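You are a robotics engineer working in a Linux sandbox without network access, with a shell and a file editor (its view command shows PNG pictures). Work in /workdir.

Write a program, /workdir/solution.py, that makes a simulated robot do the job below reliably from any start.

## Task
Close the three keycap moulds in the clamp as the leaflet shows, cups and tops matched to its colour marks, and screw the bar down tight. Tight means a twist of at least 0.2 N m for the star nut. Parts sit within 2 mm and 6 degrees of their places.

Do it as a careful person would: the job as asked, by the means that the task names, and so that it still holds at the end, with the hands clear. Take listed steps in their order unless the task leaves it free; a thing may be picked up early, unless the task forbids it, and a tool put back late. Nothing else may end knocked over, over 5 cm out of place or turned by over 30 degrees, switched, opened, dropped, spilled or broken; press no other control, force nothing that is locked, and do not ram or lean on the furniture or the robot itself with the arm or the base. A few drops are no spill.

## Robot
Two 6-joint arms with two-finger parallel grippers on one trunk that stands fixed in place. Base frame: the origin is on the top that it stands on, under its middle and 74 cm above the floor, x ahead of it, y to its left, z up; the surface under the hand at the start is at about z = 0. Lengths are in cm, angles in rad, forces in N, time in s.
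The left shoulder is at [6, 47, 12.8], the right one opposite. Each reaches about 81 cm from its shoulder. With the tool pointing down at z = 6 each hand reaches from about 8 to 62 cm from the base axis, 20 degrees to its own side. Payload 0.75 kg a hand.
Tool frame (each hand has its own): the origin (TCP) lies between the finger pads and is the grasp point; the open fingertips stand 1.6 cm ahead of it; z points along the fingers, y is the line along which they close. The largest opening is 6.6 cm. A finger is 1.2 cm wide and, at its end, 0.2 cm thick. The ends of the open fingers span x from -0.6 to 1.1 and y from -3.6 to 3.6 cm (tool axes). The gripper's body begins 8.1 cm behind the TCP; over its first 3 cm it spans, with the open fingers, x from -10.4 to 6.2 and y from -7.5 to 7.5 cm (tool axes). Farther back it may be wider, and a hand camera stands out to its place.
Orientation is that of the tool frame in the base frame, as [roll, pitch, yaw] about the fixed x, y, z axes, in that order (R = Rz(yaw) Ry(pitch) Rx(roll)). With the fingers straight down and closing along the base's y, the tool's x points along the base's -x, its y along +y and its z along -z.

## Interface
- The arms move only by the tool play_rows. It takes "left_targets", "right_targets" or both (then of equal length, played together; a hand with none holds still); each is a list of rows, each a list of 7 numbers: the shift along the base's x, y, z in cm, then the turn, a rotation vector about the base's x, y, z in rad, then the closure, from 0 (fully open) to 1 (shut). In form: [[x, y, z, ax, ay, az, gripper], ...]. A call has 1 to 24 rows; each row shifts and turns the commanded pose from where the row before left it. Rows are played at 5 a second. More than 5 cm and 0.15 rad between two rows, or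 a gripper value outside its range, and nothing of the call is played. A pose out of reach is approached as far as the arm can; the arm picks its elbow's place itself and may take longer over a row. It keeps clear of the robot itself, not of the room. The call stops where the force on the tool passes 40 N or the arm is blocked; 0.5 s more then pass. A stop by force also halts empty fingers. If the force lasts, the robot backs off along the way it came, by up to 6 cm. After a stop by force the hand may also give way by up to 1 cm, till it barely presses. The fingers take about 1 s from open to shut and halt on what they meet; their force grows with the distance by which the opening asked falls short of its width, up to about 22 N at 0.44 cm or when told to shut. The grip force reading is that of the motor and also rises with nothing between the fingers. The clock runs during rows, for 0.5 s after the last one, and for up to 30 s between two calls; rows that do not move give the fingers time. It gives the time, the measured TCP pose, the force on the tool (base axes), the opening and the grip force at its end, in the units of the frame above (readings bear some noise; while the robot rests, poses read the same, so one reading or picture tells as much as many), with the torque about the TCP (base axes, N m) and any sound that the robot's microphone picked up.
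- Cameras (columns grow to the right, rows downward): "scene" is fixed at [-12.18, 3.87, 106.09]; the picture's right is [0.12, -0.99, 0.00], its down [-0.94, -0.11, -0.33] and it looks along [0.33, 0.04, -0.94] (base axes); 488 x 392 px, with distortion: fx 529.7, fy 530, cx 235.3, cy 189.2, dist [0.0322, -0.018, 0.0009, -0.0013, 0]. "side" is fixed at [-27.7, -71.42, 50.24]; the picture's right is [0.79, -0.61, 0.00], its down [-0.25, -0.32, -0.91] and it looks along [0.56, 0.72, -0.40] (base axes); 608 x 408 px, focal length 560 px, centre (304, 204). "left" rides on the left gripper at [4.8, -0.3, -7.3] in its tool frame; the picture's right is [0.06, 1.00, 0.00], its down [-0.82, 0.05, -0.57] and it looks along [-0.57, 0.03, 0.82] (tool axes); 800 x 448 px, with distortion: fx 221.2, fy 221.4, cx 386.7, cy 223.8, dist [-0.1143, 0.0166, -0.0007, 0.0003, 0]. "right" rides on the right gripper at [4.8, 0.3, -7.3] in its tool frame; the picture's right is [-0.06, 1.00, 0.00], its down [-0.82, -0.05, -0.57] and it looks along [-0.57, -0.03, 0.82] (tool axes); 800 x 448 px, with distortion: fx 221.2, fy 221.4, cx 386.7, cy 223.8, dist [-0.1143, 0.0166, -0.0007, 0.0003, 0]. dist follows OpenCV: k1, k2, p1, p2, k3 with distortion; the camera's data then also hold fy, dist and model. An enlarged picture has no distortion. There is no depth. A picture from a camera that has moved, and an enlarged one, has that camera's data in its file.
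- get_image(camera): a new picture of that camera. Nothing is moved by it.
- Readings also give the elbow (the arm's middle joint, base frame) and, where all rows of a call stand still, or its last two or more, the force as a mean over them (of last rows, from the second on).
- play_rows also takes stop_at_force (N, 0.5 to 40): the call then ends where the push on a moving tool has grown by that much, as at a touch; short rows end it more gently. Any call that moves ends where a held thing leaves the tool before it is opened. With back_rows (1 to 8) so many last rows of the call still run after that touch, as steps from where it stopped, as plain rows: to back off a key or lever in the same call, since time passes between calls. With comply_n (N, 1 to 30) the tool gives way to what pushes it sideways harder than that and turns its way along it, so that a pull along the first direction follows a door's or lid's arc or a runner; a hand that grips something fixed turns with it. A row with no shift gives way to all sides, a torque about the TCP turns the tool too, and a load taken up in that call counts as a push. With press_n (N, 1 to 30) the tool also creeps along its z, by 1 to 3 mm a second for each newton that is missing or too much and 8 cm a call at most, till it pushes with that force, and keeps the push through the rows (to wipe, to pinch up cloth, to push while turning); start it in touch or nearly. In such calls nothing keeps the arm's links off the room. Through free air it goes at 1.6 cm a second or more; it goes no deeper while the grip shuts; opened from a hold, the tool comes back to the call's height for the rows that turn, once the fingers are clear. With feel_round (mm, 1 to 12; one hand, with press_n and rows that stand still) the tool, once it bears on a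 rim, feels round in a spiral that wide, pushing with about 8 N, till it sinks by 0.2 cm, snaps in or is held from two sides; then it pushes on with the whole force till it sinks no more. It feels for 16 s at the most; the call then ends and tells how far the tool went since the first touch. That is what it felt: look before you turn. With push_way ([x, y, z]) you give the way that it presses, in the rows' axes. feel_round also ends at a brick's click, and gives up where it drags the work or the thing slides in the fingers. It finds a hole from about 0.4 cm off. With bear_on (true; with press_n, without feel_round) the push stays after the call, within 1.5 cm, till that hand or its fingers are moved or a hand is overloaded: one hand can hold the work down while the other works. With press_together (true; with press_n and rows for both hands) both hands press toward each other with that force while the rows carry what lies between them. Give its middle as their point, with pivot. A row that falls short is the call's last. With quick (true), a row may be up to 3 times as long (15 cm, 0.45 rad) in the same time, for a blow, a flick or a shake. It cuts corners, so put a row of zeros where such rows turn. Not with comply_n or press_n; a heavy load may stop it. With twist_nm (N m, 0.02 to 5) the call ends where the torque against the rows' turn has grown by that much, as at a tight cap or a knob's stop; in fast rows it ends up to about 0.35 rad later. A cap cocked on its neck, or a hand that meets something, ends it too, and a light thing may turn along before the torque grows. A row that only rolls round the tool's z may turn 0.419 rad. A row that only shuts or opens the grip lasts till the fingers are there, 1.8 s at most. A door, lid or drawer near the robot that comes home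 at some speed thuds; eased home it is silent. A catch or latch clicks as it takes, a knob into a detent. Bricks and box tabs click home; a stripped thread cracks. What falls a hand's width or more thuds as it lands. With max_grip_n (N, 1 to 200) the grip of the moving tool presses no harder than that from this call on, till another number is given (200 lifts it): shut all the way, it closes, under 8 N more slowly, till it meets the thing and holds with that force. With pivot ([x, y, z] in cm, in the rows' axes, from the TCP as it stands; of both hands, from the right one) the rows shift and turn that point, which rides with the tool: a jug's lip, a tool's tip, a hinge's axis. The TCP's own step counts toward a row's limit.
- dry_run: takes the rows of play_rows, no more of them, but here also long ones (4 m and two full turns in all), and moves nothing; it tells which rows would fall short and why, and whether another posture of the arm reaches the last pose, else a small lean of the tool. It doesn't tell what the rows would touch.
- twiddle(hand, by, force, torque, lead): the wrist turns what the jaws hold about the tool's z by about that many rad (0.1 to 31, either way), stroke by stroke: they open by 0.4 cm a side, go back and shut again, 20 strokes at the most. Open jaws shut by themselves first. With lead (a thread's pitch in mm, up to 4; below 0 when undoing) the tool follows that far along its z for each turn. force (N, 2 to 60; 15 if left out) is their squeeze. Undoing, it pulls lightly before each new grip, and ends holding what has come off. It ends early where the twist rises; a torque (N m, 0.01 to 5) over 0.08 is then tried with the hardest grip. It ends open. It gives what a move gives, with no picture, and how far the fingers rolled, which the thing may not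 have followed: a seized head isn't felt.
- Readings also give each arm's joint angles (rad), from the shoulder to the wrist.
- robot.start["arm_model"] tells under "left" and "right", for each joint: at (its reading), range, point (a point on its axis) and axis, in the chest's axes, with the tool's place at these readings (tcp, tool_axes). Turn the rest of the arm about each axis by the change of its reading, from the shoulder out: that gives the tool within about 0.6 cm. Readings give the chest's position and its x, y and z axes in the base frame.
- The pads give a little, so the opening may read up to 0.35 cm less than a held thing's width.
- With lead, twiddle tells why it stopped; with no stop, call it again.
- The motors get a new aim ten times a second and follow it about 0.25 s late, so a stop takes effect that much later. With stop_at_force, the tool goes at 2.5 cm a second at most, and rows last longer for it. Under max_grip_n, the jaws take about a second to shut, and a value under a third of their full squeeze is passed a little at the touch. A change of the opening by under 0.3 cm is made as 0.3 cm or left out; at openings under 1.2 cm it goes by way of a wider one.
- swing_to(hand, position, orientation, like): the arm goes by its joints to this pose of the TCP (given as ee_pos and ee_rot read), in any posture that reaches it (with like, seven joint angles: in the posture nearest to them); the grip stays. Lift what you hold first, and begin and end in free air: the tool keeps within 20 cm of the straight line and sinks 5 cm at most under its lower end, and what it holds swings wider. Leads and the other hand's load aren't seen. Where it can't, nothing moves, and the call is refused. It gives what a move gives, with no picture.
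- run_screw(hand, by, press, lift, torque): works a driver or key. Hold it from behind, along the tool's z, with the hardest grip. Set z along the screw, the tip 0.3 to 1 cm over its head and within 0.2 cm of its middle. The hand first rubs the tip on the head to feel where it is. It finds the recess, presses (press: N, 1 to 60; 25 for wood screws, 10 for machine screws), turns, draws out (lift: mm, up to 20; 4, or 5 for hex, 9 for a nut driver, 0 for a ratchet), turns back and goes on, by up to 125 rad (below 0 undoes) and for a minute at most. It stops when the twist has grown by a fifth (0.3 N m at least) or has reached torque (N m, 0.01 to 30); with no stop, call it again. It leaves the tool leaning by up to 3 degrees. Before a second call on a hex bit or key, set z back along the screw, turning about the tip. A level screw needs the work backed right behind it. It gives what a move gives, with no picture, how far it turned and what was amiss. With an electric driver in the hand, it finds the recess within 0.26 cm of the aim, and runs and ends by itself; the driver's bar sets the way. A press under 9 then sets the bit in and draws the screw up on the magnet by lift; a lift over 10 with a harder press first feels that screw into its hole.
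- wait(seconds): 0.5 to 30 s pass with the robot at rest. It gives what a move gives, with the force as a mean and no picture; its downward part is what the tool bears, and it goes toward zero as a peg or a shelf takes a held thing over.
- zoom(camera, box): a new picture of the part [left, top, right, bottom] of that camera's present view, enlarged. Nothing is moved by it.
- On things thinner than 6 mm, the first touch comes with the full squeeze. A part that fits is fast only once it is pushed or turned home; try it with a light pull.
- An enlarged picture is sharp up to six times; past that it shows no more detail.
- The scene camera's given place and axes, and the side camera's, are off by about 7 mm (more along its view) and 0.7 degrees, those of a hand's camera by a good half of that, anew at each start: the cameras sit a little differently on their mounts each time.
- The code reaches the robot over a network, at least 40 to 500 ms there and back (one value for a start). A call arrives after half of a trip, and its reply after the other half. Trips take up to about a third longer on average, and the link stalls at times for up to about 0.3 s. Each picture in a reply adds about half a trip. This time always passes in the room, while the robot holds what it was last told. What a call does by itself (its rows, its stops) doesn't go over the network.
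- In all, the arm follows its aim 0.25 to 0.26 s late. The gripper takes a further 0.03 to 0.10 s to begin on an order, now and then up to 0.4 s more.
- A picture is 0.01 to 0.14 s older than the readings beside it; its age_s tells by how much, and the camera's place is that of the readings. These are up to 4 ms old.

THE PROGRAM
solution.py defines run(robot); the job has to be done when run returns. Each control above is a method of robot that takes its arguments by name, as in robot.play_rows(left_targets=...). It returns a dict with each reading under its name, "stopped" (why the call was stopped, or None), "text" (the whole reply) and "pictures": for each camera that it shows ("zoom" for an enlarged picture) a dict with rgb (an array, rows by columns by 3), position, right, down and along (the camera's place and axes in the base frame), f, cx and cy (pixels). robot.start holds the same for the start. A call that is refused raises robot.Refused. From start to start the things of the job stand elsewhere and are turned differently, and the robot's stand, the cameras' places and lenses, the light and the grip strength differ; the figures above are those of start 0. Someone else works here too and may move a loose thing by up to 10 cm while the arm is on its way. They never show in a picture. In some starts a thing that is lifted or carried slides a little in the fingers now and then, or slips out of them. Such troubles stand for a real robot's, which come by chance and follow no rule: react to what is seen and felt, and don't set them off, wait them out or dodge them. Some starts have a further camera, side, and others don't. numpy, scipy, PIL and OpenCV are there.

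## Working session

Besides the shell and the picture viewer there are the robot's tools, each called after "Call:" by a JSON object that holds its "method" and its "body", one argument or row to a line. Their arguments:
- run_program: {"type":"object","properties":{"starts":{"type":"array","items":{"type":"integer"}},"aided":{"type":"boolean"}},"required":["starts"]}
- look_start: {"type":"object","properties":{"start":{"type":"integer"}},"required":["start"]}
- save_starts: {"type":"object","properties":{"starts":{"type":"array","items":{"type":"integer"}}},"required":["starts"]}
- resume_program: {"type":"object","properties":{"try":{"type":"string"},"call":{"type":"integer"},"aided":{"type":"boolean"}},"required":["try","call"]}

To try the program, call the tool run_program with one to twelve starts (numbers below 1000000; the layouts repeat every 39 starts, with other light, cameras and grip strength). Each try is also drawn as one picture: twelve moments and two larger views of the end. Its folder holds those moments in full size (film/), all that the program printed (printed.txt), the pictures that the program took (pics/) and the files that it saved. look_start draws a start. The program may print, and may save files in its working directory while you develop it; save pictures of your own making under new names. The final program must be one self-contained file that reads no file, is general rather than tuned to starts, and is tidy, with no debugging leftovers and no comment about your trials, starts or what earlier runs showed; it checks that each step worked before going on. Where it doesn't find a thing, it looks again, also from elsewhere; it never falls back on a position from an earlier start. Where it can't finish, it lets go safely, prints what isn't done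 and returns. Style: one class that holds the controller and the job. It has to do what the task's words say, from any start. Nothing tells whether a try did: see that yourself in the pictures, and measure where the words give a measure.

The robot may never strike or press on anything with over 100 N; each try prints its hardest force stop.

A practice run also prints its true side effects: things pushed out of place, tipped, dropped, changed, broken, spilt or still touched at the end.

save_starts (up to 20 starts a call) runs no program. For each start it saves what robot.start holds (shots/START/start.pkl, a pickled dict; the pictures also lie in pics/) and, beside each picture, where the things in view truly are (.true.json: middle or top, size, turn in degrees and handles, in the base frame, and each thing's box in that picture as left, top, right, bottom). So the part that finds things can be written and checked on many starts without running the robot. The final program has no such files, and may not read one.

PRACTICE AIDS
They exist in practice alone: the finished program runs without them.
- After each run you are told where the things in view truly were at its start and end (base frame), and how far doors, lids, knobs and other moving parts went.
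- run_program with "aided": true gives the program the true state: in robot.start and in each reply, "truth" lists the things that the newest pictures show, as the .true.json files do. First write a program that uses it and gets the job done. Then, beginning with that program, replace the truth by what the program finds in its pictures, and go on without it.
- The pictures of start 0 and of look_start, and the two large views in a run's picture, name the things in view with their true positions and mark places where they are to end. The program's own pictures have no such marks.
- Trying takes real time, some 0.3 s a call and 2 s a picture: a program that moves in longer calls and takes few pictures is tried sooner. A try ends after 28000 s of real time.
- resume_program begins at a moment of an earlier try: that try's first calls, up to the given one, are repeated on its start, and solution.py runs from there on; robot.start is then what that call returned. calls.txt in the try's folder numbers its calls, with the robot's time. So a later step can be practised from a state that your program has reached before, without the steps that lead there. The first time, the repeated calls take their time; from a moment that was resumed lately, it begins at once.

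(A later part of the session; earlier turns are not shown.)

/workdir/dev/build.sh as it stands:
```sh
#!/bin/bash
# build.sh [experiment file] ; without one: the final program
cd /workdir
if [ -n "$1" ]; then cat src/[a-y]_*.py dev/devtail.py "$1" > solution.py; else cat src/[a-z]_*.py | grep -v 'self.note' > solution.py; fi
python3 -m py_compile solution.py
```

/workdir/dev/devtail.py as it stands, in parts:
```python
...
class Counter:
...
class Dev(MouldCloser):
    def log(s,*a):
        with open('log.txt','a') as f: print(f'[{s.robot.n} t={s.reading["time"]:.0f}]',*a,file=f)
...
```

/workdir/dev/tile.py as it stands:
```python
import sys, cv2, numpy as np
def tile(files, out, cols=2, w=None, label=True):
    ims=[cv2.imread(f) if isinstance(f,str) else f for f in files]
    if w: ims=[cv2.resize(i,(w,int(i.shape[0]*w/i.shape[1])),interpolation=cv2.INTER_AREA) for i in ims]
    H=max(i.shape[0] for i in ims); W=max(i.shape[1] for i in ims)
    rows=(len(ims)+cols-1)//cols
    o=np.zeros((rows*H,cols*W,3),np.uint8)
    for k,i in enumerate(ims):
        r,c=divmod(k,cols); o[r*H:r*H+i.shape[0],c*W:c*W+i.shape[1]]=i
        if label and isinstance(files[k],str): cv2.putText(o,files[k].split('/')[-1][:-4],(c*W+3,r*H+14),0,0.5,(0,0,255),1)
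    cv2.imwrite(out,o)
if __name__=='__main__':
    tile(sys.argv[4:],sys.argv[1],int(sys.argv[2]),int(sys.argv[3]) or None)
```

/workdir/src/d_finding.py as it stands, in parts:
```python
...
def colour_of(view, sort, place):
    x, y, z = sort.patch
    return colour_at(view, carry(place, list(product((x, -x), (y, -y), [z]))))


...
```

Call:
{"method": "run_program", "body": {
  "starts": [149,150,152,153,154,155,156,157,158,159,160,174]
}}

```text
start 149: the program ran to its end; ended at 1673 s after 1052 calls; force stops 0; side effects: none; picture: runs/078_start149/film.png
truly, at the start (base frame, cm): mould clamp middle [26.0, 3.1, 3.5], turned -89.0 degrees; mould cup middle [34.5, 31.3, 1.4], turned 37.0 degrees; mould cup middle [35.2, 15.8, 1.4], turned -4.0 degrees; mould cup middle [27.0, 40.3, 1.4], turned -139.0 degrees; stem core middle [7.3, 7.3, 1.2], turned -77.0 degrees; stem core middle [15.9, 30.6, 1.2], turned 116.0 degrees; stem core middle [14.6, -9.1, 1.2], turned -83.0 degrees; mould top middle [46.4, -16.9, 0.8], turned 2.0 degrees; mould top middle [25.6, -29.1, 0.8], turned -18.0 degrees; mould top middle [7.0, -10.4, 0.8], turned 133.0 degrees; pressure bar middle [33.2, -1.6, 0.5], turned -89.0 degrees; star nut middle [13.5, 1.7, 0.7], turned -107.0 degrees; star nut middle [39.2, -9.2, 0.7], turned -71.0 degrees; mould leaflet middle [50.4, 25.4, 13.3], turned -90.0 degrees; pad keycap middle [29.4, 50.1, 0.6], turned -88.0 degrees; volume knob middle [34.2, 50.1, 0.8], turned -90.0 degrees
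truly, at the end (base frame, cm): mould clamp middle [24.6, 3.3, 3.5], turned -91.0 degrees; mould cup middle [24.6, 3.3, 2.2], turned 89.0 degrees; mould cup middle [24.6, -2.7, 2.2], turned -91.0 degrees; mould cup middle [24.7, 9.3, 2.2], turned 89.0 degrees; stem core middle [24.7, 9.3, 3.1], turned -90.0 degrees; stem core middle [24.5, 3.3, 3.1], turned 89.0 degrees; stem core middle [24.6, -2.7, 3.1], turned -91.0 degrees; mould top middle [24.6, -2.7, 3.8], turned 89.0 degrees; mould top middle [24.7, 9.3, 3.8], turned 89.0 degrees; mould top middle [24.5, 3.3, 3.8], turned -91.0 degrees; pressure bar middle [24.7, 3.2, 5.1], turned -91.0 degrees; star nut middle [24.7, 13.5, 6.2], turned 87.0 degrees; star nut middle [24.5, -6.9, 6.2], turned 17.0 degrees; pad switch middle [24.6, 54.9, 0.8], turned -92.0 degrees; pad switch middle [19.8, 54.9, 0.8], turned -86.0 degrees; pad switch middle [24.6, 59.7, 0.8], turned -84.0 degrees
The moulds are closed and both nuts are tight.

start 150: the program ran to its end; ended at 899 s after 725 calls; force stops 0; side effects: none; picture: runs/078_start150/film.png
truly, at the start (base frame, cm): mould clamp middle [20.3, -19.9, 3.5], turned 164.0 degrees; mould cup middle [12.8, 14.0, 1.4], turned -86.0 degrees; mould cup middle [18.2, 30.3, 1.4], turned -3.0 degrees; mould cup middle [33.2, 21.8, 1.4], turned -48.0 degrees; stem core middle [27.9, -8.4, 1.2], turned -166.0 degrees; stem core middle [17.2, -36.6, 1.2], turned 25.0 degrees; stem core middle [39.7, -26.5, 1.2], turned -126.0 degrees; mould top middle [44.8, -6.7, 0.8], turned 96.0 degrees; mould top middle [20.6, 6.5, 0.8], turned 99.0 degrees; mould top middle [47.8, -23.7, 0.8], turned -82.0 degrees; pressure bar middle [33.5, 0.0, 0.5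], turned -90.0 degrees; star nut middle [21.8, -8.8, 0.7], turned 22.0 degrees; star nut middle [28.7, 2.3, 0.7], turned 84.0 degrees; mould leaflet middle [49.1, 19.3, 13.3], turned -90.0 degrees; green t-shirt middle [69.6, -30.0, 0.2], its own corners (two of the hem, then the upper outer ends) [[87.9, -16.5, 0.2], [87.8, -43.4, 0.5], [60.9, -50.9, 0.3], [60.9, -9.1, 0.3]], the middle of its top edge [53.6, -30.0, 0.2], 100% lying open
truly, at the end (base frame, cm): mould clamp middle [20.3, -19.9, 3.5], turned 164.0 degrees; mould cup middle [12.8, 14.0, 1.4], turned -86.0 degrees; mould cup middle [18.2, 30.3, 1.4], turned -3.0 degrees; mould cup middle [31.9, 29.5, 1.4], turned -41.0 degrees; stem core middle [27.9, -8.4, 1.2], turned -166.0 degrees; stem core middle [17.2, -36.6, 1.2], turned 25.0 degrees; stem core middle [39.7, -26.5, 1.2], turned -126.0 degrees; mould top middle [44.8, -6.7, 0.8], turned 96.0 degrees; mould top middle [20.6, 6.5, 0.8], turned 99.0 degrees; mould top middle [47.8, -23.7, 0.8], turned -82.0 degrees; pressure bar middle [33.5, 0.0, 0.5], turned -90.0 degrees; star nut middle [21.8, -8.8, 0.7], turned 22.0 degrees; star nut middle [28.7, 2.3, 0.7], turned 84.0 degrees; pad switch middle [24.6, 54.7, 0.8], turned -84.0 degrees; pad switch middle [19.8, 54.7, 0.8], turned -91.0 degrees; pad switch middle [24.6, 59.5, 0.8], turned -89.0 degrees
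Trying again: the cup is not where it was.
Trying again: the cup is not where it was.
Trying again: the cup is not where it was.
Trying again: the cup is not where it was.
Trying again: the cup is not where it was.
Trying again: the cup is not where it was.
Trying again: the cup is not where it was.
Trying again: the cup is not where it was.
Trying again: the cup is not where it was.
Trying again: the cup is not where it was.
Trying again: the cup is not where it was.
Trying again: the cup is not where it was.
Trying again: the cup is not where it was.
Trying again: the cup is not where it was.
Trying again: the cup is not where it was.
Giving up: seating a cup did not succeed in 15 tries.
Not done: a cup is not in its place; a cup is not in its place; a cup is not in its place; a core is not in its place; a core is not in its place; a core is not in its place; a top is not in its place; a top is not in its place; a top is not in its place; a bar is not in its place; a nut is not in its place; a nut is not in its place; a nut is not known to be tight; a nut is not known to be tight.

start 152: the program ran to its end; ended at 1596 s after 1189 calls; force stops 0; side effects: none; picture: runs/078_start152/film.png
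truly, at the start (base frame, cm): mould clamp middle [22.0, -14.0, 3.5], turned -90.0 degrees; mould cup middle [27.1, 2.6, 1.4], turned -94.0 degrees; mould cup middle [11.8, -6.9, 1.4], turned -36.0 degrees; mould cup middle [16.7, 21.2, 1.4], turned 100.0 degrees; stem core middle [30.0, -12.3, 1.2], turned 67.0 degrees; stem core middle [38.4, -13.3, 1.2], turned 17.0 degrees; stem core middle [13.2, 14.3, 1.2], turned -129.0 degrees; mould top middle [22.3, -37.7, 0.8], turned 77.0 degrees; mould top middle [29.5, -30.5, 0.8], turned -14.0 degrees; mould top middle [3.9, -14.3, 0.8], turned -104.0 degrees; pressure bar middle [42.0, -37.5, 0.5], turned 91.0 degrees; star nut middle [24.3, 12.8, 0.7], turned 24.0 degrees; star nut middle [29.4, -22.6, 0.7], turned -166.0 degrees; mould leaflet middle [48.4, 15.0, 13.3], turned -92.0 degrees; pad keycap middle [29.4, 35.1, 0.6], turned -88.0 degrees; volume knob middle [34.2, 35.1, 0.8], turned -90.0 degrees
truly, at the end (base frame, cm): mould clamp middle [21.0, -14.2, 3.5], turned -85.0 degrees; mould cup middle [21.0, -14.2, 2.2], turned 95.0 degrees; mould cup middle [21.4, -20.2, 2.2], turned 95.0 degrees; mould cup middle [20.6, -8.2, 2.2], turned 95.0 degrees; stem core middle [21.1, -14.2, 3.1], turned 95.0 degrees; stem core middle [20.6, -8.2, 3.1], turned -175.0 degrees; stem core middle [21.5, -20.2, 3.1], turned -85.0 degrees; mould top middle [21.5, -20.2, 3.8], turned 95.0 degrees; mould top middle [20.5, -8.2, 3.8], turned -85.0 degrees; mould top middle [21.1, -14.2, 3.8], turned 95.0 degrees; pressure bar middle [21.1, -14.3, 5.1], turned 95.0 degrees; star nut middle [20.2, -4.1, 6.2], turned -150.0 degrees; star nut middle [21.8, -24.4, 6.2], turned -69.0 degrees; thumb nut middle [19.8,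 59.0, 0.5], turned -90.0 degrees; pad switch middle [24.6, 49.5, 0.8], turned -89.0 degrees; pad switch middle [19.8, 49.5, 0.8], turned -96.0 degrees
The moulds are closed and both nuts are tight.

start 153: the program ran to its end; ended at 1800 s after 1449 calls; force stops 0; side effects: none; picture: runs/078_start153/film.png
truly, at the start (base frame, cm): mould clamp middle [17.7, -22.6, 3.5], turned 148.0 degrees; mould cup middle [20.4, 20.3, 1.4], turned -164.0 degrees; mould cup middle [34.4, 36.5, 1.4], turned -179.0 degrees; mould cup middle [25.7, 31.4, 1.4], turned -73.0 degrees; stem core middle [7.5, 20.4, 1.2], turned 93.0 degrees; stem core middle [12.6, 2.4, 1.2], turned -86.0 degrees; stem core middle [11.2, -6.1, 1.2], turned -72.0 degrees; mould top middle [19.3, 6.5, 0.8], turned -113.0 degrees; mould top middle [18.8, -9.3, 0.8], turned -10.0 degrees; mould top middle [44.7, -8.0, 0.8], turned -41.0 degrees; pressure bar middle [30.6, 10.3, 0.5], turned -107.0 degrees; star nut middle [19.4, 30.6, 0.7], turned -165.0 degrees; star nut middle [25.1, -6.0, 0.7], turned -150.0 degrees; mould leaflet middle [52.3, 25.9, 13.3], turned -88.0 degrees; green t-shirt middle [69.7, -20.0, 0.2], its own corners (two of the hem, then the upper outer ends) [[87.9, -6.5, 0.2], [87.9, -33.4, 0.5], [60.9, -40.9, 0.3], [60.9, 0.9, 0.3]], the middle of its top edge [53.6, -20.0, 0.2], 100% lying open
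truly, at the end (base frame, cm): mould clamp middle [17.5, -22.9, 3.5], turned 149.0 degrees; mould cup middle [17.5, -22.8, 2.2], turned -31.0 degrees; mould cup middle [12.3, -19.7, 2.2], turned -31.0 degrees; mould cup middle [22.6, -25.9, 2.2], turned 149.0 degrees; stem core middle [22.6, -25.9, 3.1], turned 149.0 degrees; stem core middle [17.5, -22.8, 3.1], turned 59.0 degrees; stem core middle [12.4, -19.8, 3.1], turned 149.0 degrees; mould top middle [12.4, -19.8, 3.8], turned -31.0 degrees; mould top middle [22.6, -25.9, 3.8], turned -31.0 degrees; mould top middle [17.5, -22.9, 3.8], turned -31.0 degrees; pressure bar middle [17.6, -22.9, 5.1], turned 149.0 degrees; star nut middle [26.2, -28.2, 6.2], turned 39.0 degrees; star nut middle [8.8, -17.6, 6.3], turned 132.0 degrees; pad switch middle [19.8, 55.1, 0.8], turned -94.0 degrees; pad switch middle [19.8, 59.9, 0.8], turned -86.0 degrees; pad switch middle [24.6, 59.9, 0.8], turned -92.0 degrees
The moulds are closed and both nuts are tight.

start 154: the program ran to its end; ended at 1668 s after 1285 calls; force stops 0; side effects: none; picture: runs/078_start154/film.png
truly, at the start (base frame, cm): mould clamp middle [22.9, -1.2, 3.5], turned -98.0 degrees; mould cup middle [6.9, 17.4, 1.4], turned 29.0 degrees; mould cup middle [28.4, 32.4, 1.4], turned -168.0 degrees; mould cup middle [25.5, 18.1, 1.4], turned -72.0 degrees; stem core middle [11.6, -7.8, 1.2], turned -104.0 degrees; stem core middle [10.8, -33.4, 1.2], turned 9.0 degrees; stem core middle [32.9, 16.1, 1.2], turned 99.0 degrees; mould top middle [21.3, -19.1, 0.8], turned 141.0 degrees; mould top middle [40.6, -20.8, 0.8], turned -176.0 degrees; mould top middle [11.4, 1.1, 0.8], turned 94.0 degrees; pressure bar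 middle [33.6, 1.1, 0.5], turned -96.0 degrees; star nut middle [18.2, 17.9, 0.7], turned -36.0 degrees; star nut middle [10.7, -27.9, 0.7], turned -49.0 degrees; mould leaflet middle [53.5, 15.6, 13.3], turned -93.0 degrees; volume knob middle [34.2, 45.1, 0.8], turned -90.0 degrees; pad keycap middle [29.4, 45.1, 0.6], turned -88.0 degrees
truly, at the end (base frame, cm): mould clamp middle [22.2, -0.9, 3.5], turned -98.0 degrees; mould cup middle [22.3, -0.9, 2.2], turned 82.0 degrees; mould cup middle [21.4, -6.8, 2.2], turned -98.0 degrees; mould cup middle [23.1, 5.1, 2.2], turned -98.0 degrees; stem core middle [21.4, -6.8, 3.1], turned -8.0 degrees; stem core middle [23.1, 5.0, 3.1], turned -98.0 degrees; stem core middle [22.3, -0.9, 3.1], turned 82.0 degrees; mould top middle [21.4, -6.8, 3.8], turned 82.0 degrees; mould top middle [23.1, 5.0, 3.8], turned -98.0 degrees; mould top middle [22.3, -0.9, 3.8], turned 82.0 degrees; pressure bar middle [22.3, -1.0, 5.1], turned -98.0 degrees; star nut middle [23.7, 9.2, 6.2], turned 149.0 degrees; star nut middle [20.8, -11.0, 6.2], turned -80.0 degrees; pad switch middle [19.8, 54.7, 0.8], turned -91.0 degrees; pad switch middle [24.6, 54.7, 0.8], turned -84.0 degrees; pad switch middle [19.8, 59.5, 0.8], turned -96.0 degrees
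The moulds are closed and both nuts are tight.

start 155: the program ran to its end; ended at 1695 s after 1066 calls; force stops 0; side effects: none; picture: runs/078_start155/film.png
truly, at the start (base frame, cm): mould clamp middle [25.0, -1.1, 3.5], turned -89.0 degrees; mould cup middle [9.3, 8.3, 1.4], turned 146.0 degrees; mould cup middle [23.5, 16.7, 1.4], turned 55.0 degrees; mould cup middle [25.9, 24.1, 1.4], turned 60.0 degrees; stem core middle [14.5, 24.7, 1.2], turned 180.0 degrees; stem core middle [17.2, -14.6, 1.2], turned -8.0 degrees; stem core middle [35.1, 17.7, 1.2], turned 54.0 degrees; mould top middle [26.4, -24.6, 0.8], turned 125.0 degrees; mould top middle [14.8, -4.8, 0.8], turned -150.0 degrees; mould top middle [38.1, -21.4, 0.8], turned -167.0 degrees; pressure bar middle [33.1, -4.3, 0.5], turned -91.0 degrees; star nut middle [35.9, 36.9, 0.7], turned 104.0 degrees; star nut middle [31.5, -31.5, 0.7], turned -167.0 degrees; mould leaflet middle [51.7, 16.4, 13.3], turned -82.0 degrees; volume knob middle [34.2, 45.1, 0.8], turned -90.0 degrees; pad keycap middle [29.4, 45.1, 0.6], turned -88.0 degrees
truly, at the end (base frame, cm): mould clamp middle [24.8, -0.7, 3.5], turned -90.0 degrees; mould cup middle [24.8, -0.6, 2.2], turned 90.0 degrees; mould cup middle [24.9, -6.7, 2.2], turned -90.0 degrees; mould cup middle [24.8, 5.3, 2.2], turned 90.0 degrees; stem core middle [24.8, -0.7, 3.1], turned -180.0 degrees; stem core middle [24.9, -6.7, 3.1], turned 0.0 degrees; stem core middle [24.8, 5.2, 3.1], turned 90.0 degrees; mould top middle [24.9, -6.7, 3.8], turned 90.0 degrees; mould top middle [24.8, 5.2, 3.8], turned -90.0 degrees; mould top middle [24.8, -0.7, 3.8], turned -90.0 degrees; pressure bar middle [24.9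, -0.8, 5.1], turned -90.0 degrees; star nut middle [24.8, 9.5, 6.3], turned -161.0 degrees; star nut middle [24.8, -10.9, 6.2], turned -140.0 degrees; pad switch middle [19.8, 54.7, 0.8], turned -91.0 degrees; pad switch middle [24.6, 54.7, 0.8], turned -84.0 degrees; pad switch middle [19.8, 59.5, 0.8], turned -96.0 degrees
The moulds are closed and both nuts are tight.

start 156: the program ran to its end; ended at 1627 s after 1077 calls; force stops 0; side effects: none; picture: runs/078_start156/film.png
truly, at the start (base frame, cm): mould clamp middle [22.4, 1.2, 3.5], turned -83.0 degrees; mould cup middle [14.8, 19.9, 1.4], turned 65.0 degrees; mould cup middle [25.2, 21.3, 1.4], turned 45.0 degrees; mould cup middle [30.6, 34.8, 1.4], turned 29.0 degrees; stem core middle [8.3, -0.5, 1.2], turned 116.0 degrees; stem core middle [6.0, 11.1, 1.2], turned 49.0 degrees; stem core middle [13.5, -16.3, 1.2], turned 112.0 degrees; mould top middle [13.9, -25.1, 0.8], turned -84.0 degrees; mould top middle [39.2, -17.3, 0.8], turned -39.0 degrees; mould top middle [23.4, -16.9, 0.8], turned -98.0 degrees; pressure bar middle [32.6, 6.7, 0.5], turned -92.0 degrees; star nut middle [12.1, 8.0, 0.7], turned 99.0 degrees; star nut middle [43.6, -30.4, 0.7], turned -6.0 degrees; mould leaflet middle [47.8, 20.0, 13.3], turned -94.0 degrees; green t-shirt middle [69.7, -30.0, 0.2], its own corners (two of the hem, then the upper outer ends) [[87.9, -16.5, 0.2], [87.9, -43.4, 0.5], [60.9, -50.9, 0.3], [60.9, -9.1, 0.3]], the middle of its top edge [53.6, -30.0, 0.2], 100% lying open; volume knob middle [34.2, 45.1, 0.8], turned -90.0 degrees
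truly, at the end (base frame, cm): mould clamp middle [21.6, 1.2, 3.5], turned -85.0 degrees; mould cup middle [21.6, 1.2, 2.2], turned 95.0 degrees; mould cup middle [22.1, -4.7, 2.2], turned 95.0 degrees; mould cup middle [21.1, 7.3, 2.2], turned 95.0 degrees; stem core middle [22.2, -4.8, 3.1], turned -175.0 degrees; stem core middle [21.1, 7.2, 3.1], turned -85.0 degrees; stem core middle [21.6, 1.2, 3.1], turned 95.0 degrees; mould top middle [22.1, -4.8, 3.8], turned -85.0 degrees; mould top middle [21.1, 7.2, 3.8], turned -85.0 degrees; mould top middle [21.6, 1.2, 3.8], turned -85.0 degrees; pressure bar middle [21.7, 1.2, 5.1], turned -85.0 degrees; star nut middle [20.7, 11.4, 6.2], turned 34.0 degrees; star nut middle [22.5, -8.9, 6.2], turned 34.0 degrees; pad switch middle [24.6, 54.7, 0.8], turned -84.0 degrees; pad switch middle [19.8, 54.7, 0.8], turned -91.0 degrees; pad switch middle [24.6, 59.5, 0.8], turned -89.0 degrees
Trying again: the bar is not in the left hand.
The moulds are closed and both nuts are tight.

start 157: the program ran to its end; ended at 1666 s after 1171 calls; force stops 0; side effects: none; picture: runs/078_start157/film.png
truly, at the start (base frame, cm): mould clamp middle [25.3, 5.0, 3.5], turned 80.0 degrees; mould cup middle [28.5, 32.1, 1.4], turned -115.0 degrees; mould cup middle [22.4, 21.5, 1.4], turned -33.0 degrees; mould cup middle [5.6, 18.3, 1.4], turned 83.0 degrees; stem core middle [16.1, 5.8, 1.2], turned -175.0 degrees; stem core middle [6.9, 7.3, 1.2], turned 120.0 degrees; stem core middle [10.8, 12.3, 1.2], turned 80.0 degrees; mould top middle [48.0, -18.8, 0.8], turned -24.0 degrees; mould top middle [18.0, -20.9, 0.8], turned -163.0 degrees; mould top middle [37.3, -8.8, 0.8], turned -136.0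 degrees; pressure bar middle [35.1, 14.0, 0.5], turned -97.0 degrees; star nut middle [21.2, 27.6, 0.7], turned -91.0 degrees; star nut middle [9.2, -4.2, 0.7], turned -92.0 degrees; mould leaflet middle [50.4, 32.3, 13.3], turned -90.0 degrees; volume knob middle [34.2, 55.1, 0.8], turned -90.0 degrees; pad keycap middle [29.4, 55.1, 0.6], turned -88.0 degrees
truly, at the end (base frame, cm): mould clamp middle [24.7, 4.6, 3.5], turned 79.0 degrees; mould cup middle [24.7, 4.6, 2.2], turned -101.0 degrees; mould cup middle [25.9, 10.5, 2.2], turned -101.0 degrees; mould cup middle [23.6, -1.3, 2.2], turned 79.0 degrees; stem core middle [23.5, -1.3, 3.1], turned 169.0 degrees; stem core middle [25.9, 10.5, 3.1], turned -101.0 degrees; stem core middle [24.7, 4.5, 3.1], turned -11.0 degrees; mould top middle [25.9, 10.5, 3.8], turned -101.0 degrees; mould top middle [23.5, -1.3, 3.8], turned -101.0 degrees; mould top middle [24.7, 4.5, 3.8], turned -101.0 degrees; pressure bar middle [24.7, 4.5, 5.1], turned 79.0 degrees; star nut middle [26.7, 14.6, 6.3], turned -89.0 degrees; star nut middle [22.7, -5.4, 6.2], turned -99.0 degrees; pad switch middle [19.8, 55.1, 0.8], turned -94.0 degrees; pad switch middle [24.6, 59.9, 0.8], turned -92.0 degrees; pad switch middle [19.8, 59.9, 0.8], turned -86.0 degrees
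Trying again: the cup is not where it was.
The moulds are closed and both nuts are tight.

start 158: the program ran to its end; ended at 1568 s after 1241 calls; force stops 0; side effects: none; picture: runs/078_start158/film.png
truly, at the start (base frame, cm): mould clamp middle [25.0, 0.0, 3.5], turned -90.0 degrees; mould cup middle [16.7, 2.7, 1.4], turned 105.0 degrees; mould cup middle [26.9, 16.7, 1.4], turned -115.0 degrees; mould cup middle [34.5, 13.7, 1.4], turned 100.0 degrees; stem core middle [22.8, 33.4, 1.2], turned -81.0 degrees; stem core middle [28.3, -25.0, 1.2], turned -143.0 degrees; stem core middle [8.6, -12.5, 1.2], turned 39.0 degrees; mould top middle [17.4, -20.1, 0.8], turned -114.0 degrees; mould top middle [8.8, -3.4, 0.8], turned -171.0 degrees; mould top middle [17.6, 13.2, 0.8], turned 2.0 degrees; pressure bar middle [35.0, -7.0, 0.5], turned 88.0 degrees; star nut middle [31.7, 32.0, 0.7], turned 106.0 degrees; star nut middle [21.2, -26.9, 0.7], turned 98.0 degrees; mould leaflet middle [50.5, 15.6, 13.3], turned -84.0 degrees; volume knob middle [34.2, 45.1, 0.8], turned -90.0 degrees; pad keycap middle [29.4, 45.1, 0.6], turned -88.0 degrees
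truly, at the end (base frame, cm): mould clamp middle [24.4, 0.3, 3.5], turned -91.0 degrees; mould cup middle [24.4, 0.3, 2.2], turned 89.0 degrees; mould cup middle [24.3, -5.6, 2.2], turned 89.0 degrees; mould cup middle [24.5, 6.4, 2.2], turned 89.0 degrees; stem core middle [24.6, 6.3, 3.1], turned -91.0 degrees; stem core middle [24.5, 0.3, 3.1], turned -91.0 degrees; stem core middle [24.4, -5.7, 3.1], turned 89.0 degrees; mould top middle [24.4, -5.7, 3.8], turned -91.0 degrees; mould top middle [24.6, 6.3, 3.8], turned 89.0 degrees; mould top middle [24.4, 0.3, 3.8], turned -91.0 degrees; pressure bar middle [24.5, 0.2, 5.1], turned 89.0 degrees; star nut middle [24.6, 10.5, 6.2], turned 89.0 degrees; star nut middle [24.3, -9.9, 6.2], turned 123.0 degrees; pad switch middle [19.8, 54.7, 0.8], turned -91.0 degrees; pad switch middle [24.6, 54.7, 0.8], turned -84.0 degrees; pad switch middle [19.8, 59.5, 0.8], turned -96.0 degrees
The moulds are closed and both nuts are tight.

start 159: the program ran to its end; ended at 1667 s after 1129 calls; force stops 0; side effects: none; picture: runs/078_start159/film.png
truly, at the start (base frame, cm): mould clamp middle [26.1, -3.3, 3.5], turned -90.0 degrees; mould cup middle [15.8, 10.2, 1.4], turned -31.0 degrees; mould cup middle [24.7, 33.3, 1.4], turned 80.0 degrees; mould cup middle [19.8, 19.4, 1.4], turned -176.0 degrees; stem core middle [7.1, -7.8, 1.2], turned -99.0 degrees; stem core middle [9.6, 11.8, 1.2], turned 26.0 degrees; stem core middle [31.9, 20.6, 1.2], turned 84.0 degrees; mould top middle [16.3, -8.8, 0.8], turned -178.0 degrees; mould top middle [43.2, -22.2, 0.8], turned -18.0 degrees; mould top middle [32.1, -19.7, 0.8], turned 21.0 degrees; pressure bar middle [34.6, -3.6, 0.5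], turned -93.0 degrees; star nut middle [31.7, 12.3, 0.7], turned 161.0 degrees; star nut middle [12.3, -18.0, 0.7], turned 162.0 degrees; mould leaflet middle [49.4, 13.6, 13.3], turned -94.0 degrees; volume knob middle [34.2, 45.1, 0.8], turned -90.0 degrees; pad keycap middle [29.4, 45.1, 0.6], turned -88.0 degrees
truly, at the end (base frame, cm): mould clamp middle [25.7, -2.9, 3.5], turned -90.0 degrees; mould cup middle [25.6, -2.9, 2.2], turned -90.0 degrees; mould cup middle [25.6, -8.8, 2.2], turned 90.0 degrees; mould cup middle [25.7, 3.2, 2.2], turned 90.0 degrees; stem core middle [25.6, -8.9, 3.1], turned -90.0 degrees; stem core middle [25.6, -2.9, 3.1], turned -90.0 degrees; mould top middle [25.6, -8.9, 3.8], turned -90.0 degrees; mould top middle [25.7, 3.1, 3.8], turned -90.0 degrees; mould top middle [25.6, -2.9, 3.8], turned 90.0 degrees; pressure bar middle [25.7, -2.9, 5.1], turned -90.0 degrees; star nut middle [25.7, 7.3, 6.2], turned 148.0 degrees; star nut middle [25.6, -13.1, 6.2], turned 117.0 degrees; pad switch middle [24.6, 54.7, 0.8], turned -84.0 degrees; pad switch middle [19.8, 54.7, 0.8], turned -91.0 degrees; pad switch middle [24.6, 59.5, 0.8], turned -89.0 degrees; pad switch middle [19.8, 59.5, 0.8], turned -96.0 degrees
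The moulds are closed and both nuts are tight.

start 160: the program ran to its end; ended at 1376 s after 1145 calls; force stops 0; side effects: none; picture: runs/078_start160/film.png
truly, at the start (base frame, cm): mould clamp middle [25.9, -0.5, 3.5], turned -93.0 degrees; mould cup middle [11.2, 5.9, 1.4], turned 109.0 degrees; mould cup middle [16.4, 23.6, 1.4], turned -130.0 degrees; mould cup middle [24.7, 30.8, 1.4], turned 21.0 degrees; stem core middle [18.3, -10.7, 1.2], turned 143.0 degrees; stem core middle [23.2, 20.6, 1.2], turned -27.0 degrees; stem core middle [17.6, 15.4, 1.2], turned -152.0 degrees; mould top middle [24.7, -39.7, 0.8], turned -123.0 degrees; mould top middle [12.7, -24.5, 0.8], turned -50.0 degrees; mould top middle [32.7, -22.4, 0.8], turned -11.0 degrees; pressure bar middle [33.9, -1.8, 0.5], turned -94.0 degrees; star nut middle [9.7, 17.2, 0.7], turned -39.0 degrees; star nut middle [20.7, -24.7, 0.7], turned -29.0 degrees; mould leaflet middle [48.2, 19.9, 13.3], turned -89.0 degrees; volume knob middle [34.2, 45.1, 0.8], turned -90.0 degrees; pad keycap middle [29.4, 45.1, 0.6], turned -88.0 degrees
truly, at the end (base frame, cm): mould clamp middle [25.1, 0.0, 3.5], turned -92.0 degrees; mould cup middle [25.1, 0.0, 2.2], turned 88.0 degrees; mould cup middle [25.0, -6.0, 2.2], turned 88.0 degrees; mould cup middle [25.3, 6.0, 2.2], turned 89.0 degrees; stem core middle [25.1, -6.0, 3.1], turned 178.0 degrees; stem core middle [25.4, 5.9, 3.1], turned -91.0 degrees; stem core middle [25.1, 0.0, 3.1], turned 178.0 degrees; mould top middle [25.1, -6.0, 3.8], turned -92.0 degrees; mould top middle [25.3, 5.9, 3.8], turned 89.0 degrees; mould top middle [25.1, 0.0, 3.8], turned 88.0 degrees; pressure bar middle [25.2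, -0.1, 5.1], turned -92.0 degrees; star nut middle [25.4, 10.2, 6.2], turned -103.0 degrees; star nut middle [24.9, -10.2, 6.2], turned -3.0 degrees; pad switch middle [24.6, 54.7, 0.8], turned -84.0 degrees; pad switch middle [19.8, 54.7, 0.8], turned -91.0 degrees; pad switch middle [24.6, 59.5, 0.8], turned -89.0 degrees
Trying again: the cup is not where it was.
The moulds are closed and both nuts are tight.

start 174: the program ran to its end; ended at 1466 s after 1074 calls; force stops 0; side effects: none; picture: runs/078_start174/film.png
truly, at the start (base frame, cm): mould clamp middle [22.5, 7.1, 3.5], turned -84.0 degrees; mould cup middle [15.9, 28.1, 1.4], turned 155.0 degrees; mould cup middle [23.8, 25.0, 1.4], turned -104.0 degrees; mould cup middle [4.5, 26.3, 1.4], turned -38.0 degrees; stem core middle [17.3, 41.0, 1.2], turned 171.0 degrees; stem core middle [14.4, 9.0, 1.2], turned 11.0 degrees; stem core middle [30.2, 27.5, 1.2], turned -153.0 degrees; mould top middle [7.5, 13.4, 0.8], turned 108.0 degrees; mould top middle [36.9, -11.9, 0.8], turned 7.0 degrees; mould top middle [11.8, -8.7, 0.8], turned -61.0 degrees; pressure bar middle [31.9, 9.5, 0.5], turned -91.0 degrees; star nut middle [26.9, 32.3, 0.7], turned -98.0 degrees; star nut middle [37.3, 0.0, 0.7], turned 103.0 degrees; volume knob middle [34.2, 55.1, 0.8], turned -90.0 degrees; mould leaflet middle [47.6, 26.5, 13.3], turned -87.0 degrees; pad keycap middle [29.4, 55.1, 0.6], turned -88.0 degrees
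truly, at the end (base frame, cm): mould clamp middle [21.5, 7.0, 3.5], turned -88.0 degrees; mould cup middle [21.5, 7.0, 2.2], turned 92.0 degrees; mould cup middle [21.7, 1.0, 2.2], turned -88.0 degrees; mould cup middle [21.3, 13.0, 2.2], turned -88.0 degrees; stem core middle [21.4, 13.0, 3.1], turned -178.0 degrees; stem core middle [21.7, 1.0, 3.1], turned 2.0 degrees; stem core middle [21.6, 6.9, 3.1], turned -178.0 degrees; mould top middle [21.7, 1.0, 3.8], turned 92.0 degrees; mould top middle [21.3, 13.0, 3.8], turned -88.0 degrees; mould top middle [21.5, 6.9, 3.8], turned -88.0 degrees; pressure bar middle [21.6, 6.9, 5.1], turned -88.0 degrees; star nut middle [21.2, 17.2, 6.2], turned -149.0 degrees; star nut middle [21.8, -3.2, 6.2], turned -57.0 degrees; pad switch middle [19.8, 55.1, 0.8], turned -94.0 degrees; pad switch middle [24.6, 59.9, 0.8], turned -92.0 degrees; pad switch middle [19.8, 59.9, 0.8], turned -86.0 degrees
The moulds are closed and both nuts are tight.
```

```bash
cd /workdir; cmp solution.py final_v3.py && echo same
```

```text
same
```

```bash
cd /workdir; head -110 runs/078_start150/calls.txt | awk '{printf "%s:%s ", $1,substr($4,1,4)}'; echo; ls runs/078_start150/pics | grep png | head -70 | tr '\n' ' '; sed -n '/^def colour_at/,/^def shows_hole/p' src/*.py; cat src/d_finding.py | head -100
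```

```text
1:play 2:play 3:play 4:zoom 5:play 6:play 7:play 8:zoom 9:play 10:play 11:play 12:zoom 13:zoom 14:zoom 15:zoom 16:zoom 17:zoom 18:zoom 19:zoom 20:zoom 21:zoom 22:zoom 23:zoom 24:play 25:play 26:play 27:zoom 28:zoom 29:play 30:play 31:play 32:play 33:play 34:play 35:zoom 36:play 37:play 38:play 39:play 40:play 41:play 42:zoom 43:play 44:play 45:play 46:play 47:zoom 48:zoom 49:zoom 50:zoom 51:zoom 52:zoom 53:zoom 54:zoom 55:zoom 56:zoom 57:zoom 58:zoom 59:play 60:play 61:play 62:play 63:zoom 64:play 65:play 66:play 67:play 68:zoom 69:zoom 70:zoom 71:zoom 72:zoom 73:zoom 74:zoom 75:zoom 76:zoom 77:zoom 78:zoom 79:zoom 80:play 81:play 82:zoom 83:play 84:play 85:zoom 86:play 87:play 88:play 89:play 90:zoom 91:play 92:play 93:play 94:play 95:zoom 96:zoom 97:zoom 98:zoom 99:zoom 100:zoom 101:zoom 102:zoom 103:zoom 104:zoom 105:zoom 106:zoom 107:play 108:play 109:zoom 110:play 
000_left.png 000_right.png 000_scene.png 000_side.png 004_zoom.png 009_zoom.png 014_zoom.png 015_zoom.png 016_zoom.png 017_zoom.png 018_zoom.png 019_zoom.png 020_zoom.png 021_zoom.png 022_zoom.png 023_zoom.png 024_zoom.png 025_zoom.png 030_zoom.png 031_zoom.png 040_zoom.png 049_zoom.png 055_zoom.png 056_zoom.png 057_zoom.png 058_zoom.png 059_zoom.png 060_zoom.png 061_zoom.png 062_zoom.png 063_zoom.png 064_zoom.png 065_zoom.png 066_zoom.png 072_zoom.png 078_zoom.png 079_zoom.png 080_zoom.png 081_zoom.png 082_zoom.png 083_zoom.png 084_zoom.png 085_zoom.png 086_zoom.png 087_zoom.png 088_zoom.png 089_zoom.png 093_zoom.png 096_zoom.png 102_zoom.png 108_zoom.png 109_zoom.png 110_zoom.png 111_zoom.png 112_zoom.png 113_zoom.png 114_zoom.png 115_zoom.png 116_zoom.png 117_zoom.png 118_zoom.png 119_zoom.png 123_zoom.png 127_zoom.png 131_zoom.png 134_zoom.png 139_zoom.png 142_zoom.png 145_zoom.png 153_zoom.png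 def colour_at(view, points):
    """The brightness and the two tints, all as logarithms, of the view at these points."""
    pixels = project(view, points)[0].astype(np.float32)
    tones = cv2.remap(view.tone, pixels[None], None, cv2.INTER_LINEAR, borderMode=cv2.BORDER_REPLICATE)[0]
    red, green, blue = np.median(tones, axis=0)
    return np.array([(red + green + blue) / 3, red - green, blue - green])


def colour_of(view, sort, place):
    x, y, z = sort.patch
    return colour_at(view, carry(place, list(product((x, -x), (y, -y), [z]))))


def shows_hole(view, place):
# ---------------------------------------------------------------- finding things on the table

def stitched(pictures):
    """One picture out of enlarged ones from the same place."""
    f = np.median([picture['f'] for picture in pictures])
    corners = np.vstack([(np.array([[0, 0], p['rgb'].shape[1::-1]]) - [p['cx'], p['cy']]) * f / p['f'] for p in pictures])
    origin, size = corners.min(axis=0), np.ptp(corners, axis=0).astype(int)
    total, weights = 0, 1e-15
    for picture in pictures:
        scale = f / picture['f']
        shift = -origin - (np.array([picture['cx'], picture['cy']]) - 0.5) * scale - 0.5
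        height, width = picture['rgb'].shape[:2]
        weight = np.outer(np.bartlett(height + 2)[1:-1], np.bartlett(width + 2)[1:-1])[..., None] ** 2
        layer = np.dstack([picture['rgb'] * weight, weight]).astype(np.float32)
        layer = cv2.warpAffine(layer, np.c_[scale * np.eye(2), shift], tuple(map(int, size)))
        total, weights = total + layer[..., :3], weights + layer[..., 3:]
    return dict(pictures[0], rgb=total / weights, f=f, cx=-origin[0], cy=-origin[1])


def spots_of(view, sort, area, number):
    """The likeliest upright poses of a sort of thing in an area (x from, x to, y from, y to) of the table."""
    detail = 3.0 if sort.radius > 5 else 6.0
    span = int(sort.radius * detail) + 2
    x, y = (np.arange(2 * int(low * detail) - 2 * span, 2 * int(high * detail) + 2 * span) / (2 * detail)
            for low, high in (area[:2], area[2:]))
    grid = np.dstack([*np.meshgrid(x, y), np.full((len(y), len(x)), sort.face)])
    pixels = project(view, grid)[0].astype(np.float32)
    maps = edge_maps(cv2.remap(view.tone, pixels, None, cv2.INTER_LINEAR, borderMode=cv2.BORDER_REPLICATE), 0.5)
    edges = sort.form.edges[(abs(sort.form.edges[:, 2] - sort.face) < 0.01) & (abs(sort.form.edges[:, 5]) < 0.1)]
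    height, width = np.array(maps[0].shape) - 2 * span
    best, yaws = np.zeros((2, height, width), np.float32)
    for yaw in np.arange(0, sort.period, 1.5 / (sort.radius * detail)):
        cells = np.rint(carry(upright(yaw=yaw), edges[:, :3])[:, :2] * detail).astype(int) + span
        bins = np.rint((np.arctan2(edges[:, 4], edges[:, 3]) + yaw) * 12 / np.pi + 6).astype(int) % 12
        marks = np.unique(np.c_[cells, bins], axis=0)
        total = sum(maps[k][v:v + height, u:u + width] for u, v, k in marks) / len(marks)
        yaws[total > best] = yaw
        best = np.maximum(best, total)
    places = []
    for _ in range(number):
        v, u = np.unravel_index(best.argmax(), best.shape)
        places.append(upright(x[2 * (u + span)] + 0.25 / detail, y[2 * (v + span)] + 0.25 / detail, 0, yaws[v, u]))
        cv2.circle(best, (int(u), int(v)), int(2.2 * detail), 0, -1)
    return places


def colour_at(view, points):
    """The brightness and the two tints, all as logarithms, of the view at these points."""
    pixels = project(view, points)[0].astype(np.float32)
    tones = cv2.remap(view.tone, pixels[None], None, cv2.INTER_LINEAR, borderMode=cv2.BORDER_REPLICATE)[0]
    red, green, blue = np.median(tones, axis=0)
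    return np.array([(red + green + blue) / 3, red - green, blue - green])


def colour_of(view, sort, place):
    x, y, z = sort.patch
    return colour_at(view, carry(place, list(product((x, -x), (y, -y), [z]))))


def shows_hole(view, place):
    """Whether a bar at this place has a dark spot at one of its holes, as the edge of a mat or a sheet has not."""
    for x in STUDS:
        hole = carry(place, list(product((x - 0.25, x, x + 0.25), (-0.25, 0, 0.25), [SORTS['bar'].face])))
        face = carry(place, list(product((x - 0.7, x + 0.7), (-0.9, 0, 0.9), [SORTS['bar'].face])))
        darkest = min(colour_at(view, spot[None])[0] for spot in hole)
        if in_sight(view, hole).all() and darkest < colour_at(view, face)[0] - 0.45:
            return True
    return False


def turned_copies(sort, place, span):
    """The pose, turned about its own upright by up to span either way."""
    step = 0.25 / sort.radius
    count = int(min(span, sort.period / 2) / step + 0.5)
    return [place @ upright(yaw=step * k) for k in sorted(range(-count, count + 1), key=abs)]


def found_in(view, sort, form, area, guesses=()):
    """The good fits of a sort of thing in an area of the table, the best first."""
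    fits, least = [], {'clamp': 0.61, 'bar': 0.55}.get(sort.name, 0.67)
    for spot in [*guesses, *spots_of(view, sort, area, {'core': 36, 'clamp': 4, 'bar': 6}.get(sort.name, 14))]:
        places = turned_copies(sort, spot, {'core': 1.0, 'clamp': 0.05}.get(sort.name, 0.0))
        reach = 3.0 if sort.name == 'clamp' else 1.0
        fits.append(search(view, form, places, reach, (1, 1, 0.5, 0.025, 0.025, 0.2), keep=2))
    return sorted((each for each in fits if each.quality > least and each.count > len(form.edges) / 8),
                  key=lambda each: -each.quality)


def leaflet_in(view):
    """The leaflet that stands behind the work, facing the robot."""
    places = [upright(x, y, 0, yaw) for x in (42, 34, 50) for y in range(-24, 49, 12)
              for yaw in np.radians(np.arange(-114, -65, 3))]
    starts = sweep(view, LEAFLET, places, 7, detail=2.0, keep=5, least=120)
    fits = [fit([view], LEAFLET, place, 0.8, (2, 2, 0.5, 0.02, 0.02, 0.1)) for place in starts]
    return best_of(fits).place if fits and best_of(fits).quality > 0.5 else None
```

View /workdir/runs/078_start150/film.png

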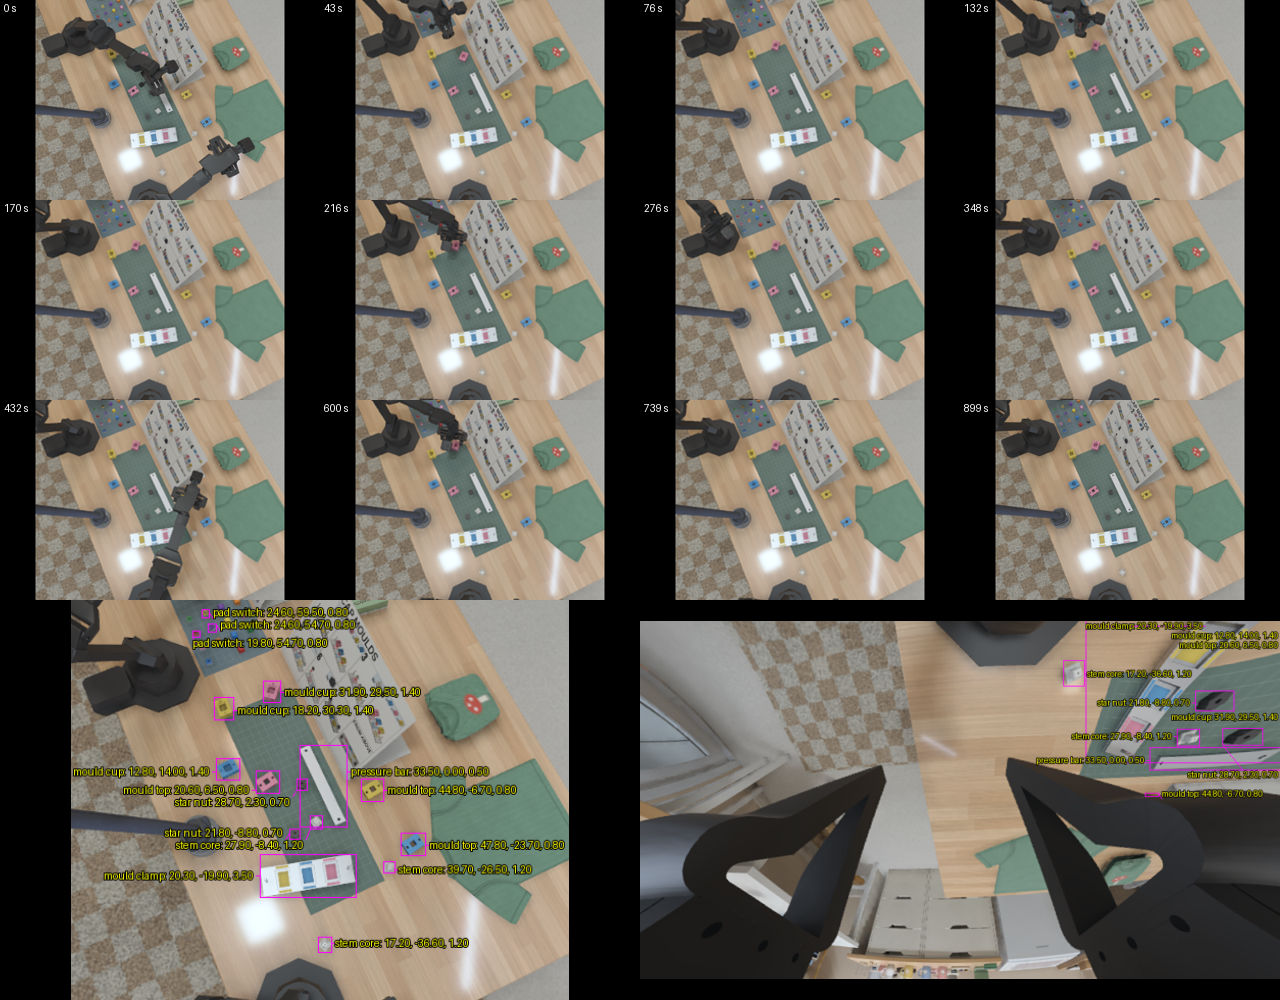

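```bash
cd /workdir/runs/078_start150/pics; python3 /workdir/dev/tile.py /tmp/a.png 3 560 030_zoom.png 040_zoom.png 049_zoom.png 072_zoom.png 102_zoom.png 000_scene.png; cat /workdir/dev/lib.py | head -70; grep -n "def view_of" -A14 /workdir/src/c_pictures.py
```

```text
import glob as _g
_src=''.join(open(_f).read() for _f in sorted(_g.glob('/workdir/src/[a-z]_*.py'))); open('/tmp/all.py','w').write(_src); exec(compile(_src,'/tmp/all.py','exec')); MouldCloser.note=lambda *a:None
np.set_printoptions(precision=3, suppress=True, linewidth=200)
import pickle,json
def six(M): return np.r_[M[:3,3],np.degrees(turn_of(M))].round(2)
def load_view(p):
    d=pickle.load(open(p,'rb')); rgb=cv2.imdecode(d['jpg'],1).astype(np.float32)
    return Record(rgb=rgb,tone=np.log(cv2.GaussianBlur(rgb,(0,0),0.8)+20),**{k:d[k] for k in('f','centre','camera','solids','name','found','place')})
def load_pic(p):
    j=json.load(open(p[:-4]+'.json')); j['rgb']=cv2.imread(p)[...,::-1]; return view_of(j)
def overlay(view, items, r=10):
    im=np.ascontiguousarray(view.rgb.astype(np.uint8)[...,::-1])
    for form,place in items:
        pts,px,nm=edges_in(view,form,place)
        if len(px)==0: continue
        off,st=steps_across(view,px,nm,5)
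        o,s,sc=pick_steps(off,st,np.zeros(len(px)),1.3)
        for p,q in zip(px,sc):
            cv2.circle(im,tuple(np.rint(p*8).astype(int)),r,(0,255,0) if q>0.4 else (0,0,255),-1,cv2.LINE_AA,3)
    return im
8:def view_of(picture):
9-    """A picture without distortion, with its camera's pose and the solids that stand in the way."""
10-    rgb = np.asarray(picture['rgb'], np.float32)
11-    return Record(rgb=rgb, tone=np.log(cv2.GaussianBlur(rgb, (0, 0), 0.8) + 20), f=picture['f'],
12-                  centre=np.array([picture['cx'], picture['cy']]) - 0.5, camera=camera_of(picture), solids=[])
13-
14-
15-def project(view, points):
16-    local = carry(inverse(view.camera), points)
17-    depth = np.maximum(local[..., 2:], 0.05)
18-    return view.f * local[..., :2] / depth + view.centre, depth[..., 0]
19-
20-
21-def in_sight(view, points):
22-    pixels, depth = project(view, points)
```

View /tmp/a.png

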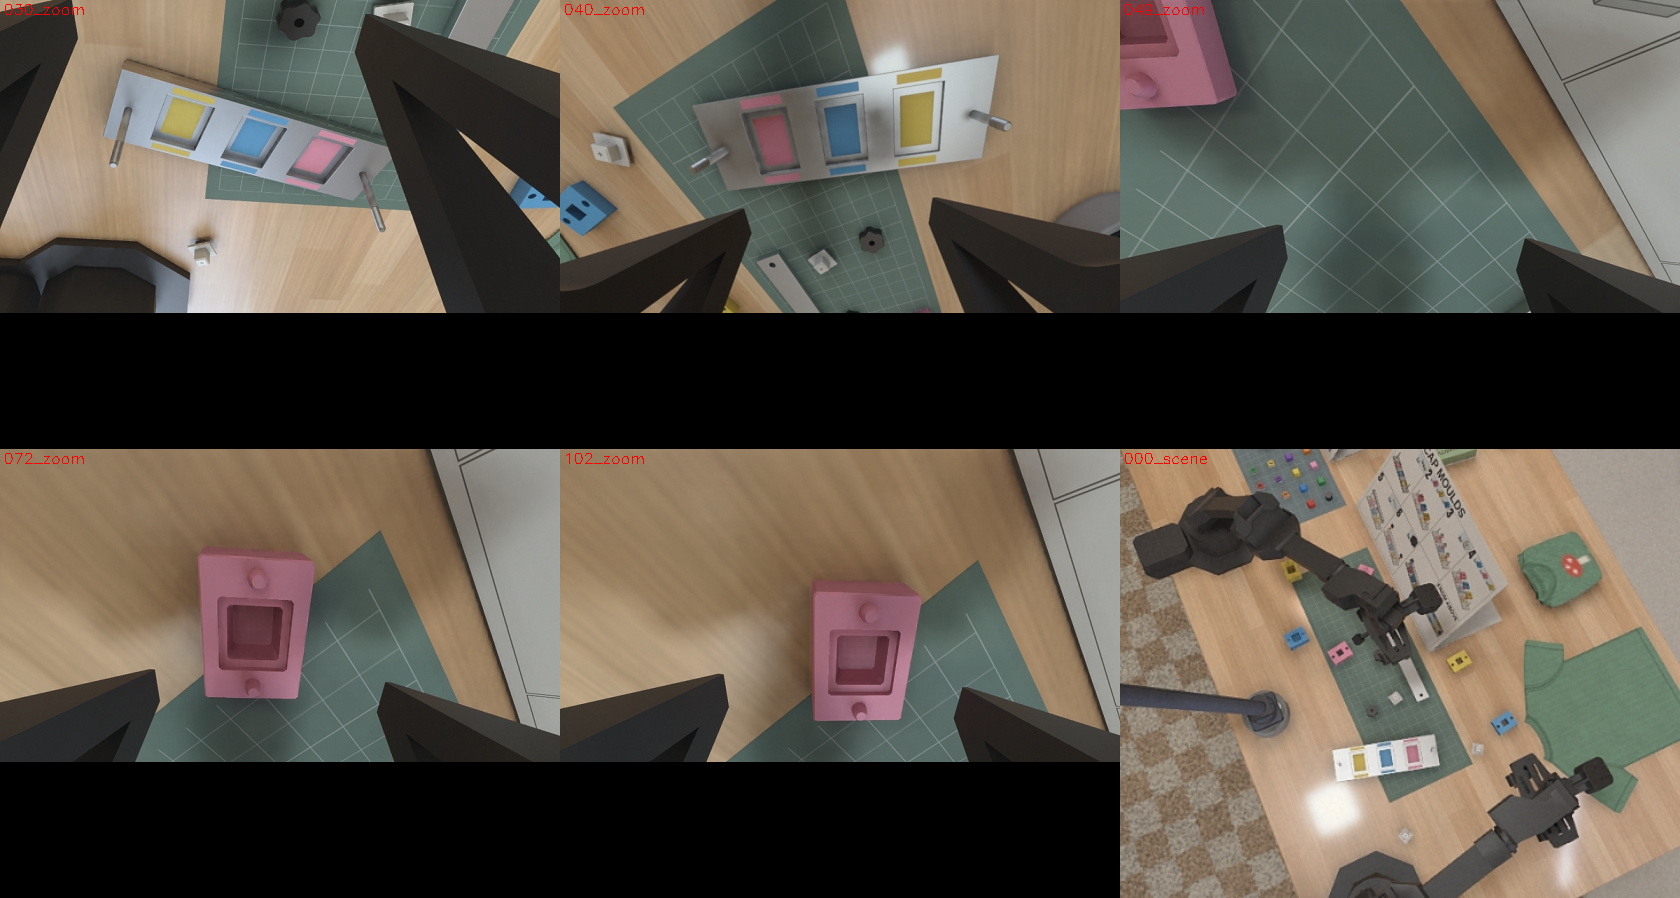

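```bash
cd /workdir; cat > dev/x41.py <<'EOF'
KEEP=True
class D2(Dev):
    def looks_like(s,part,view,place):
        r=super().looks_like(part,view,place)
        s.log('looks',part.sort.name,place[:2,3],colour_of(view,part.sort,place),part.tint,r,[a.error*[1,1,1,57,57,57] for a in s.arms])
        return r
    def recover(s):
        s.m=getattr(s,'m',0)+1
        s.log('errors',[a.error*[1,1,1,57,57,57] for a in s.arms],s.scene_shift)
        if s.m>=2: raise SystemError
        super().recover()
def run(robot):
    s=D2(Counter(robot))
    try: s.run()
    except SystemError: pass
EOF
dev/build.sh dev/x41.py
```

```text
(no output)
```

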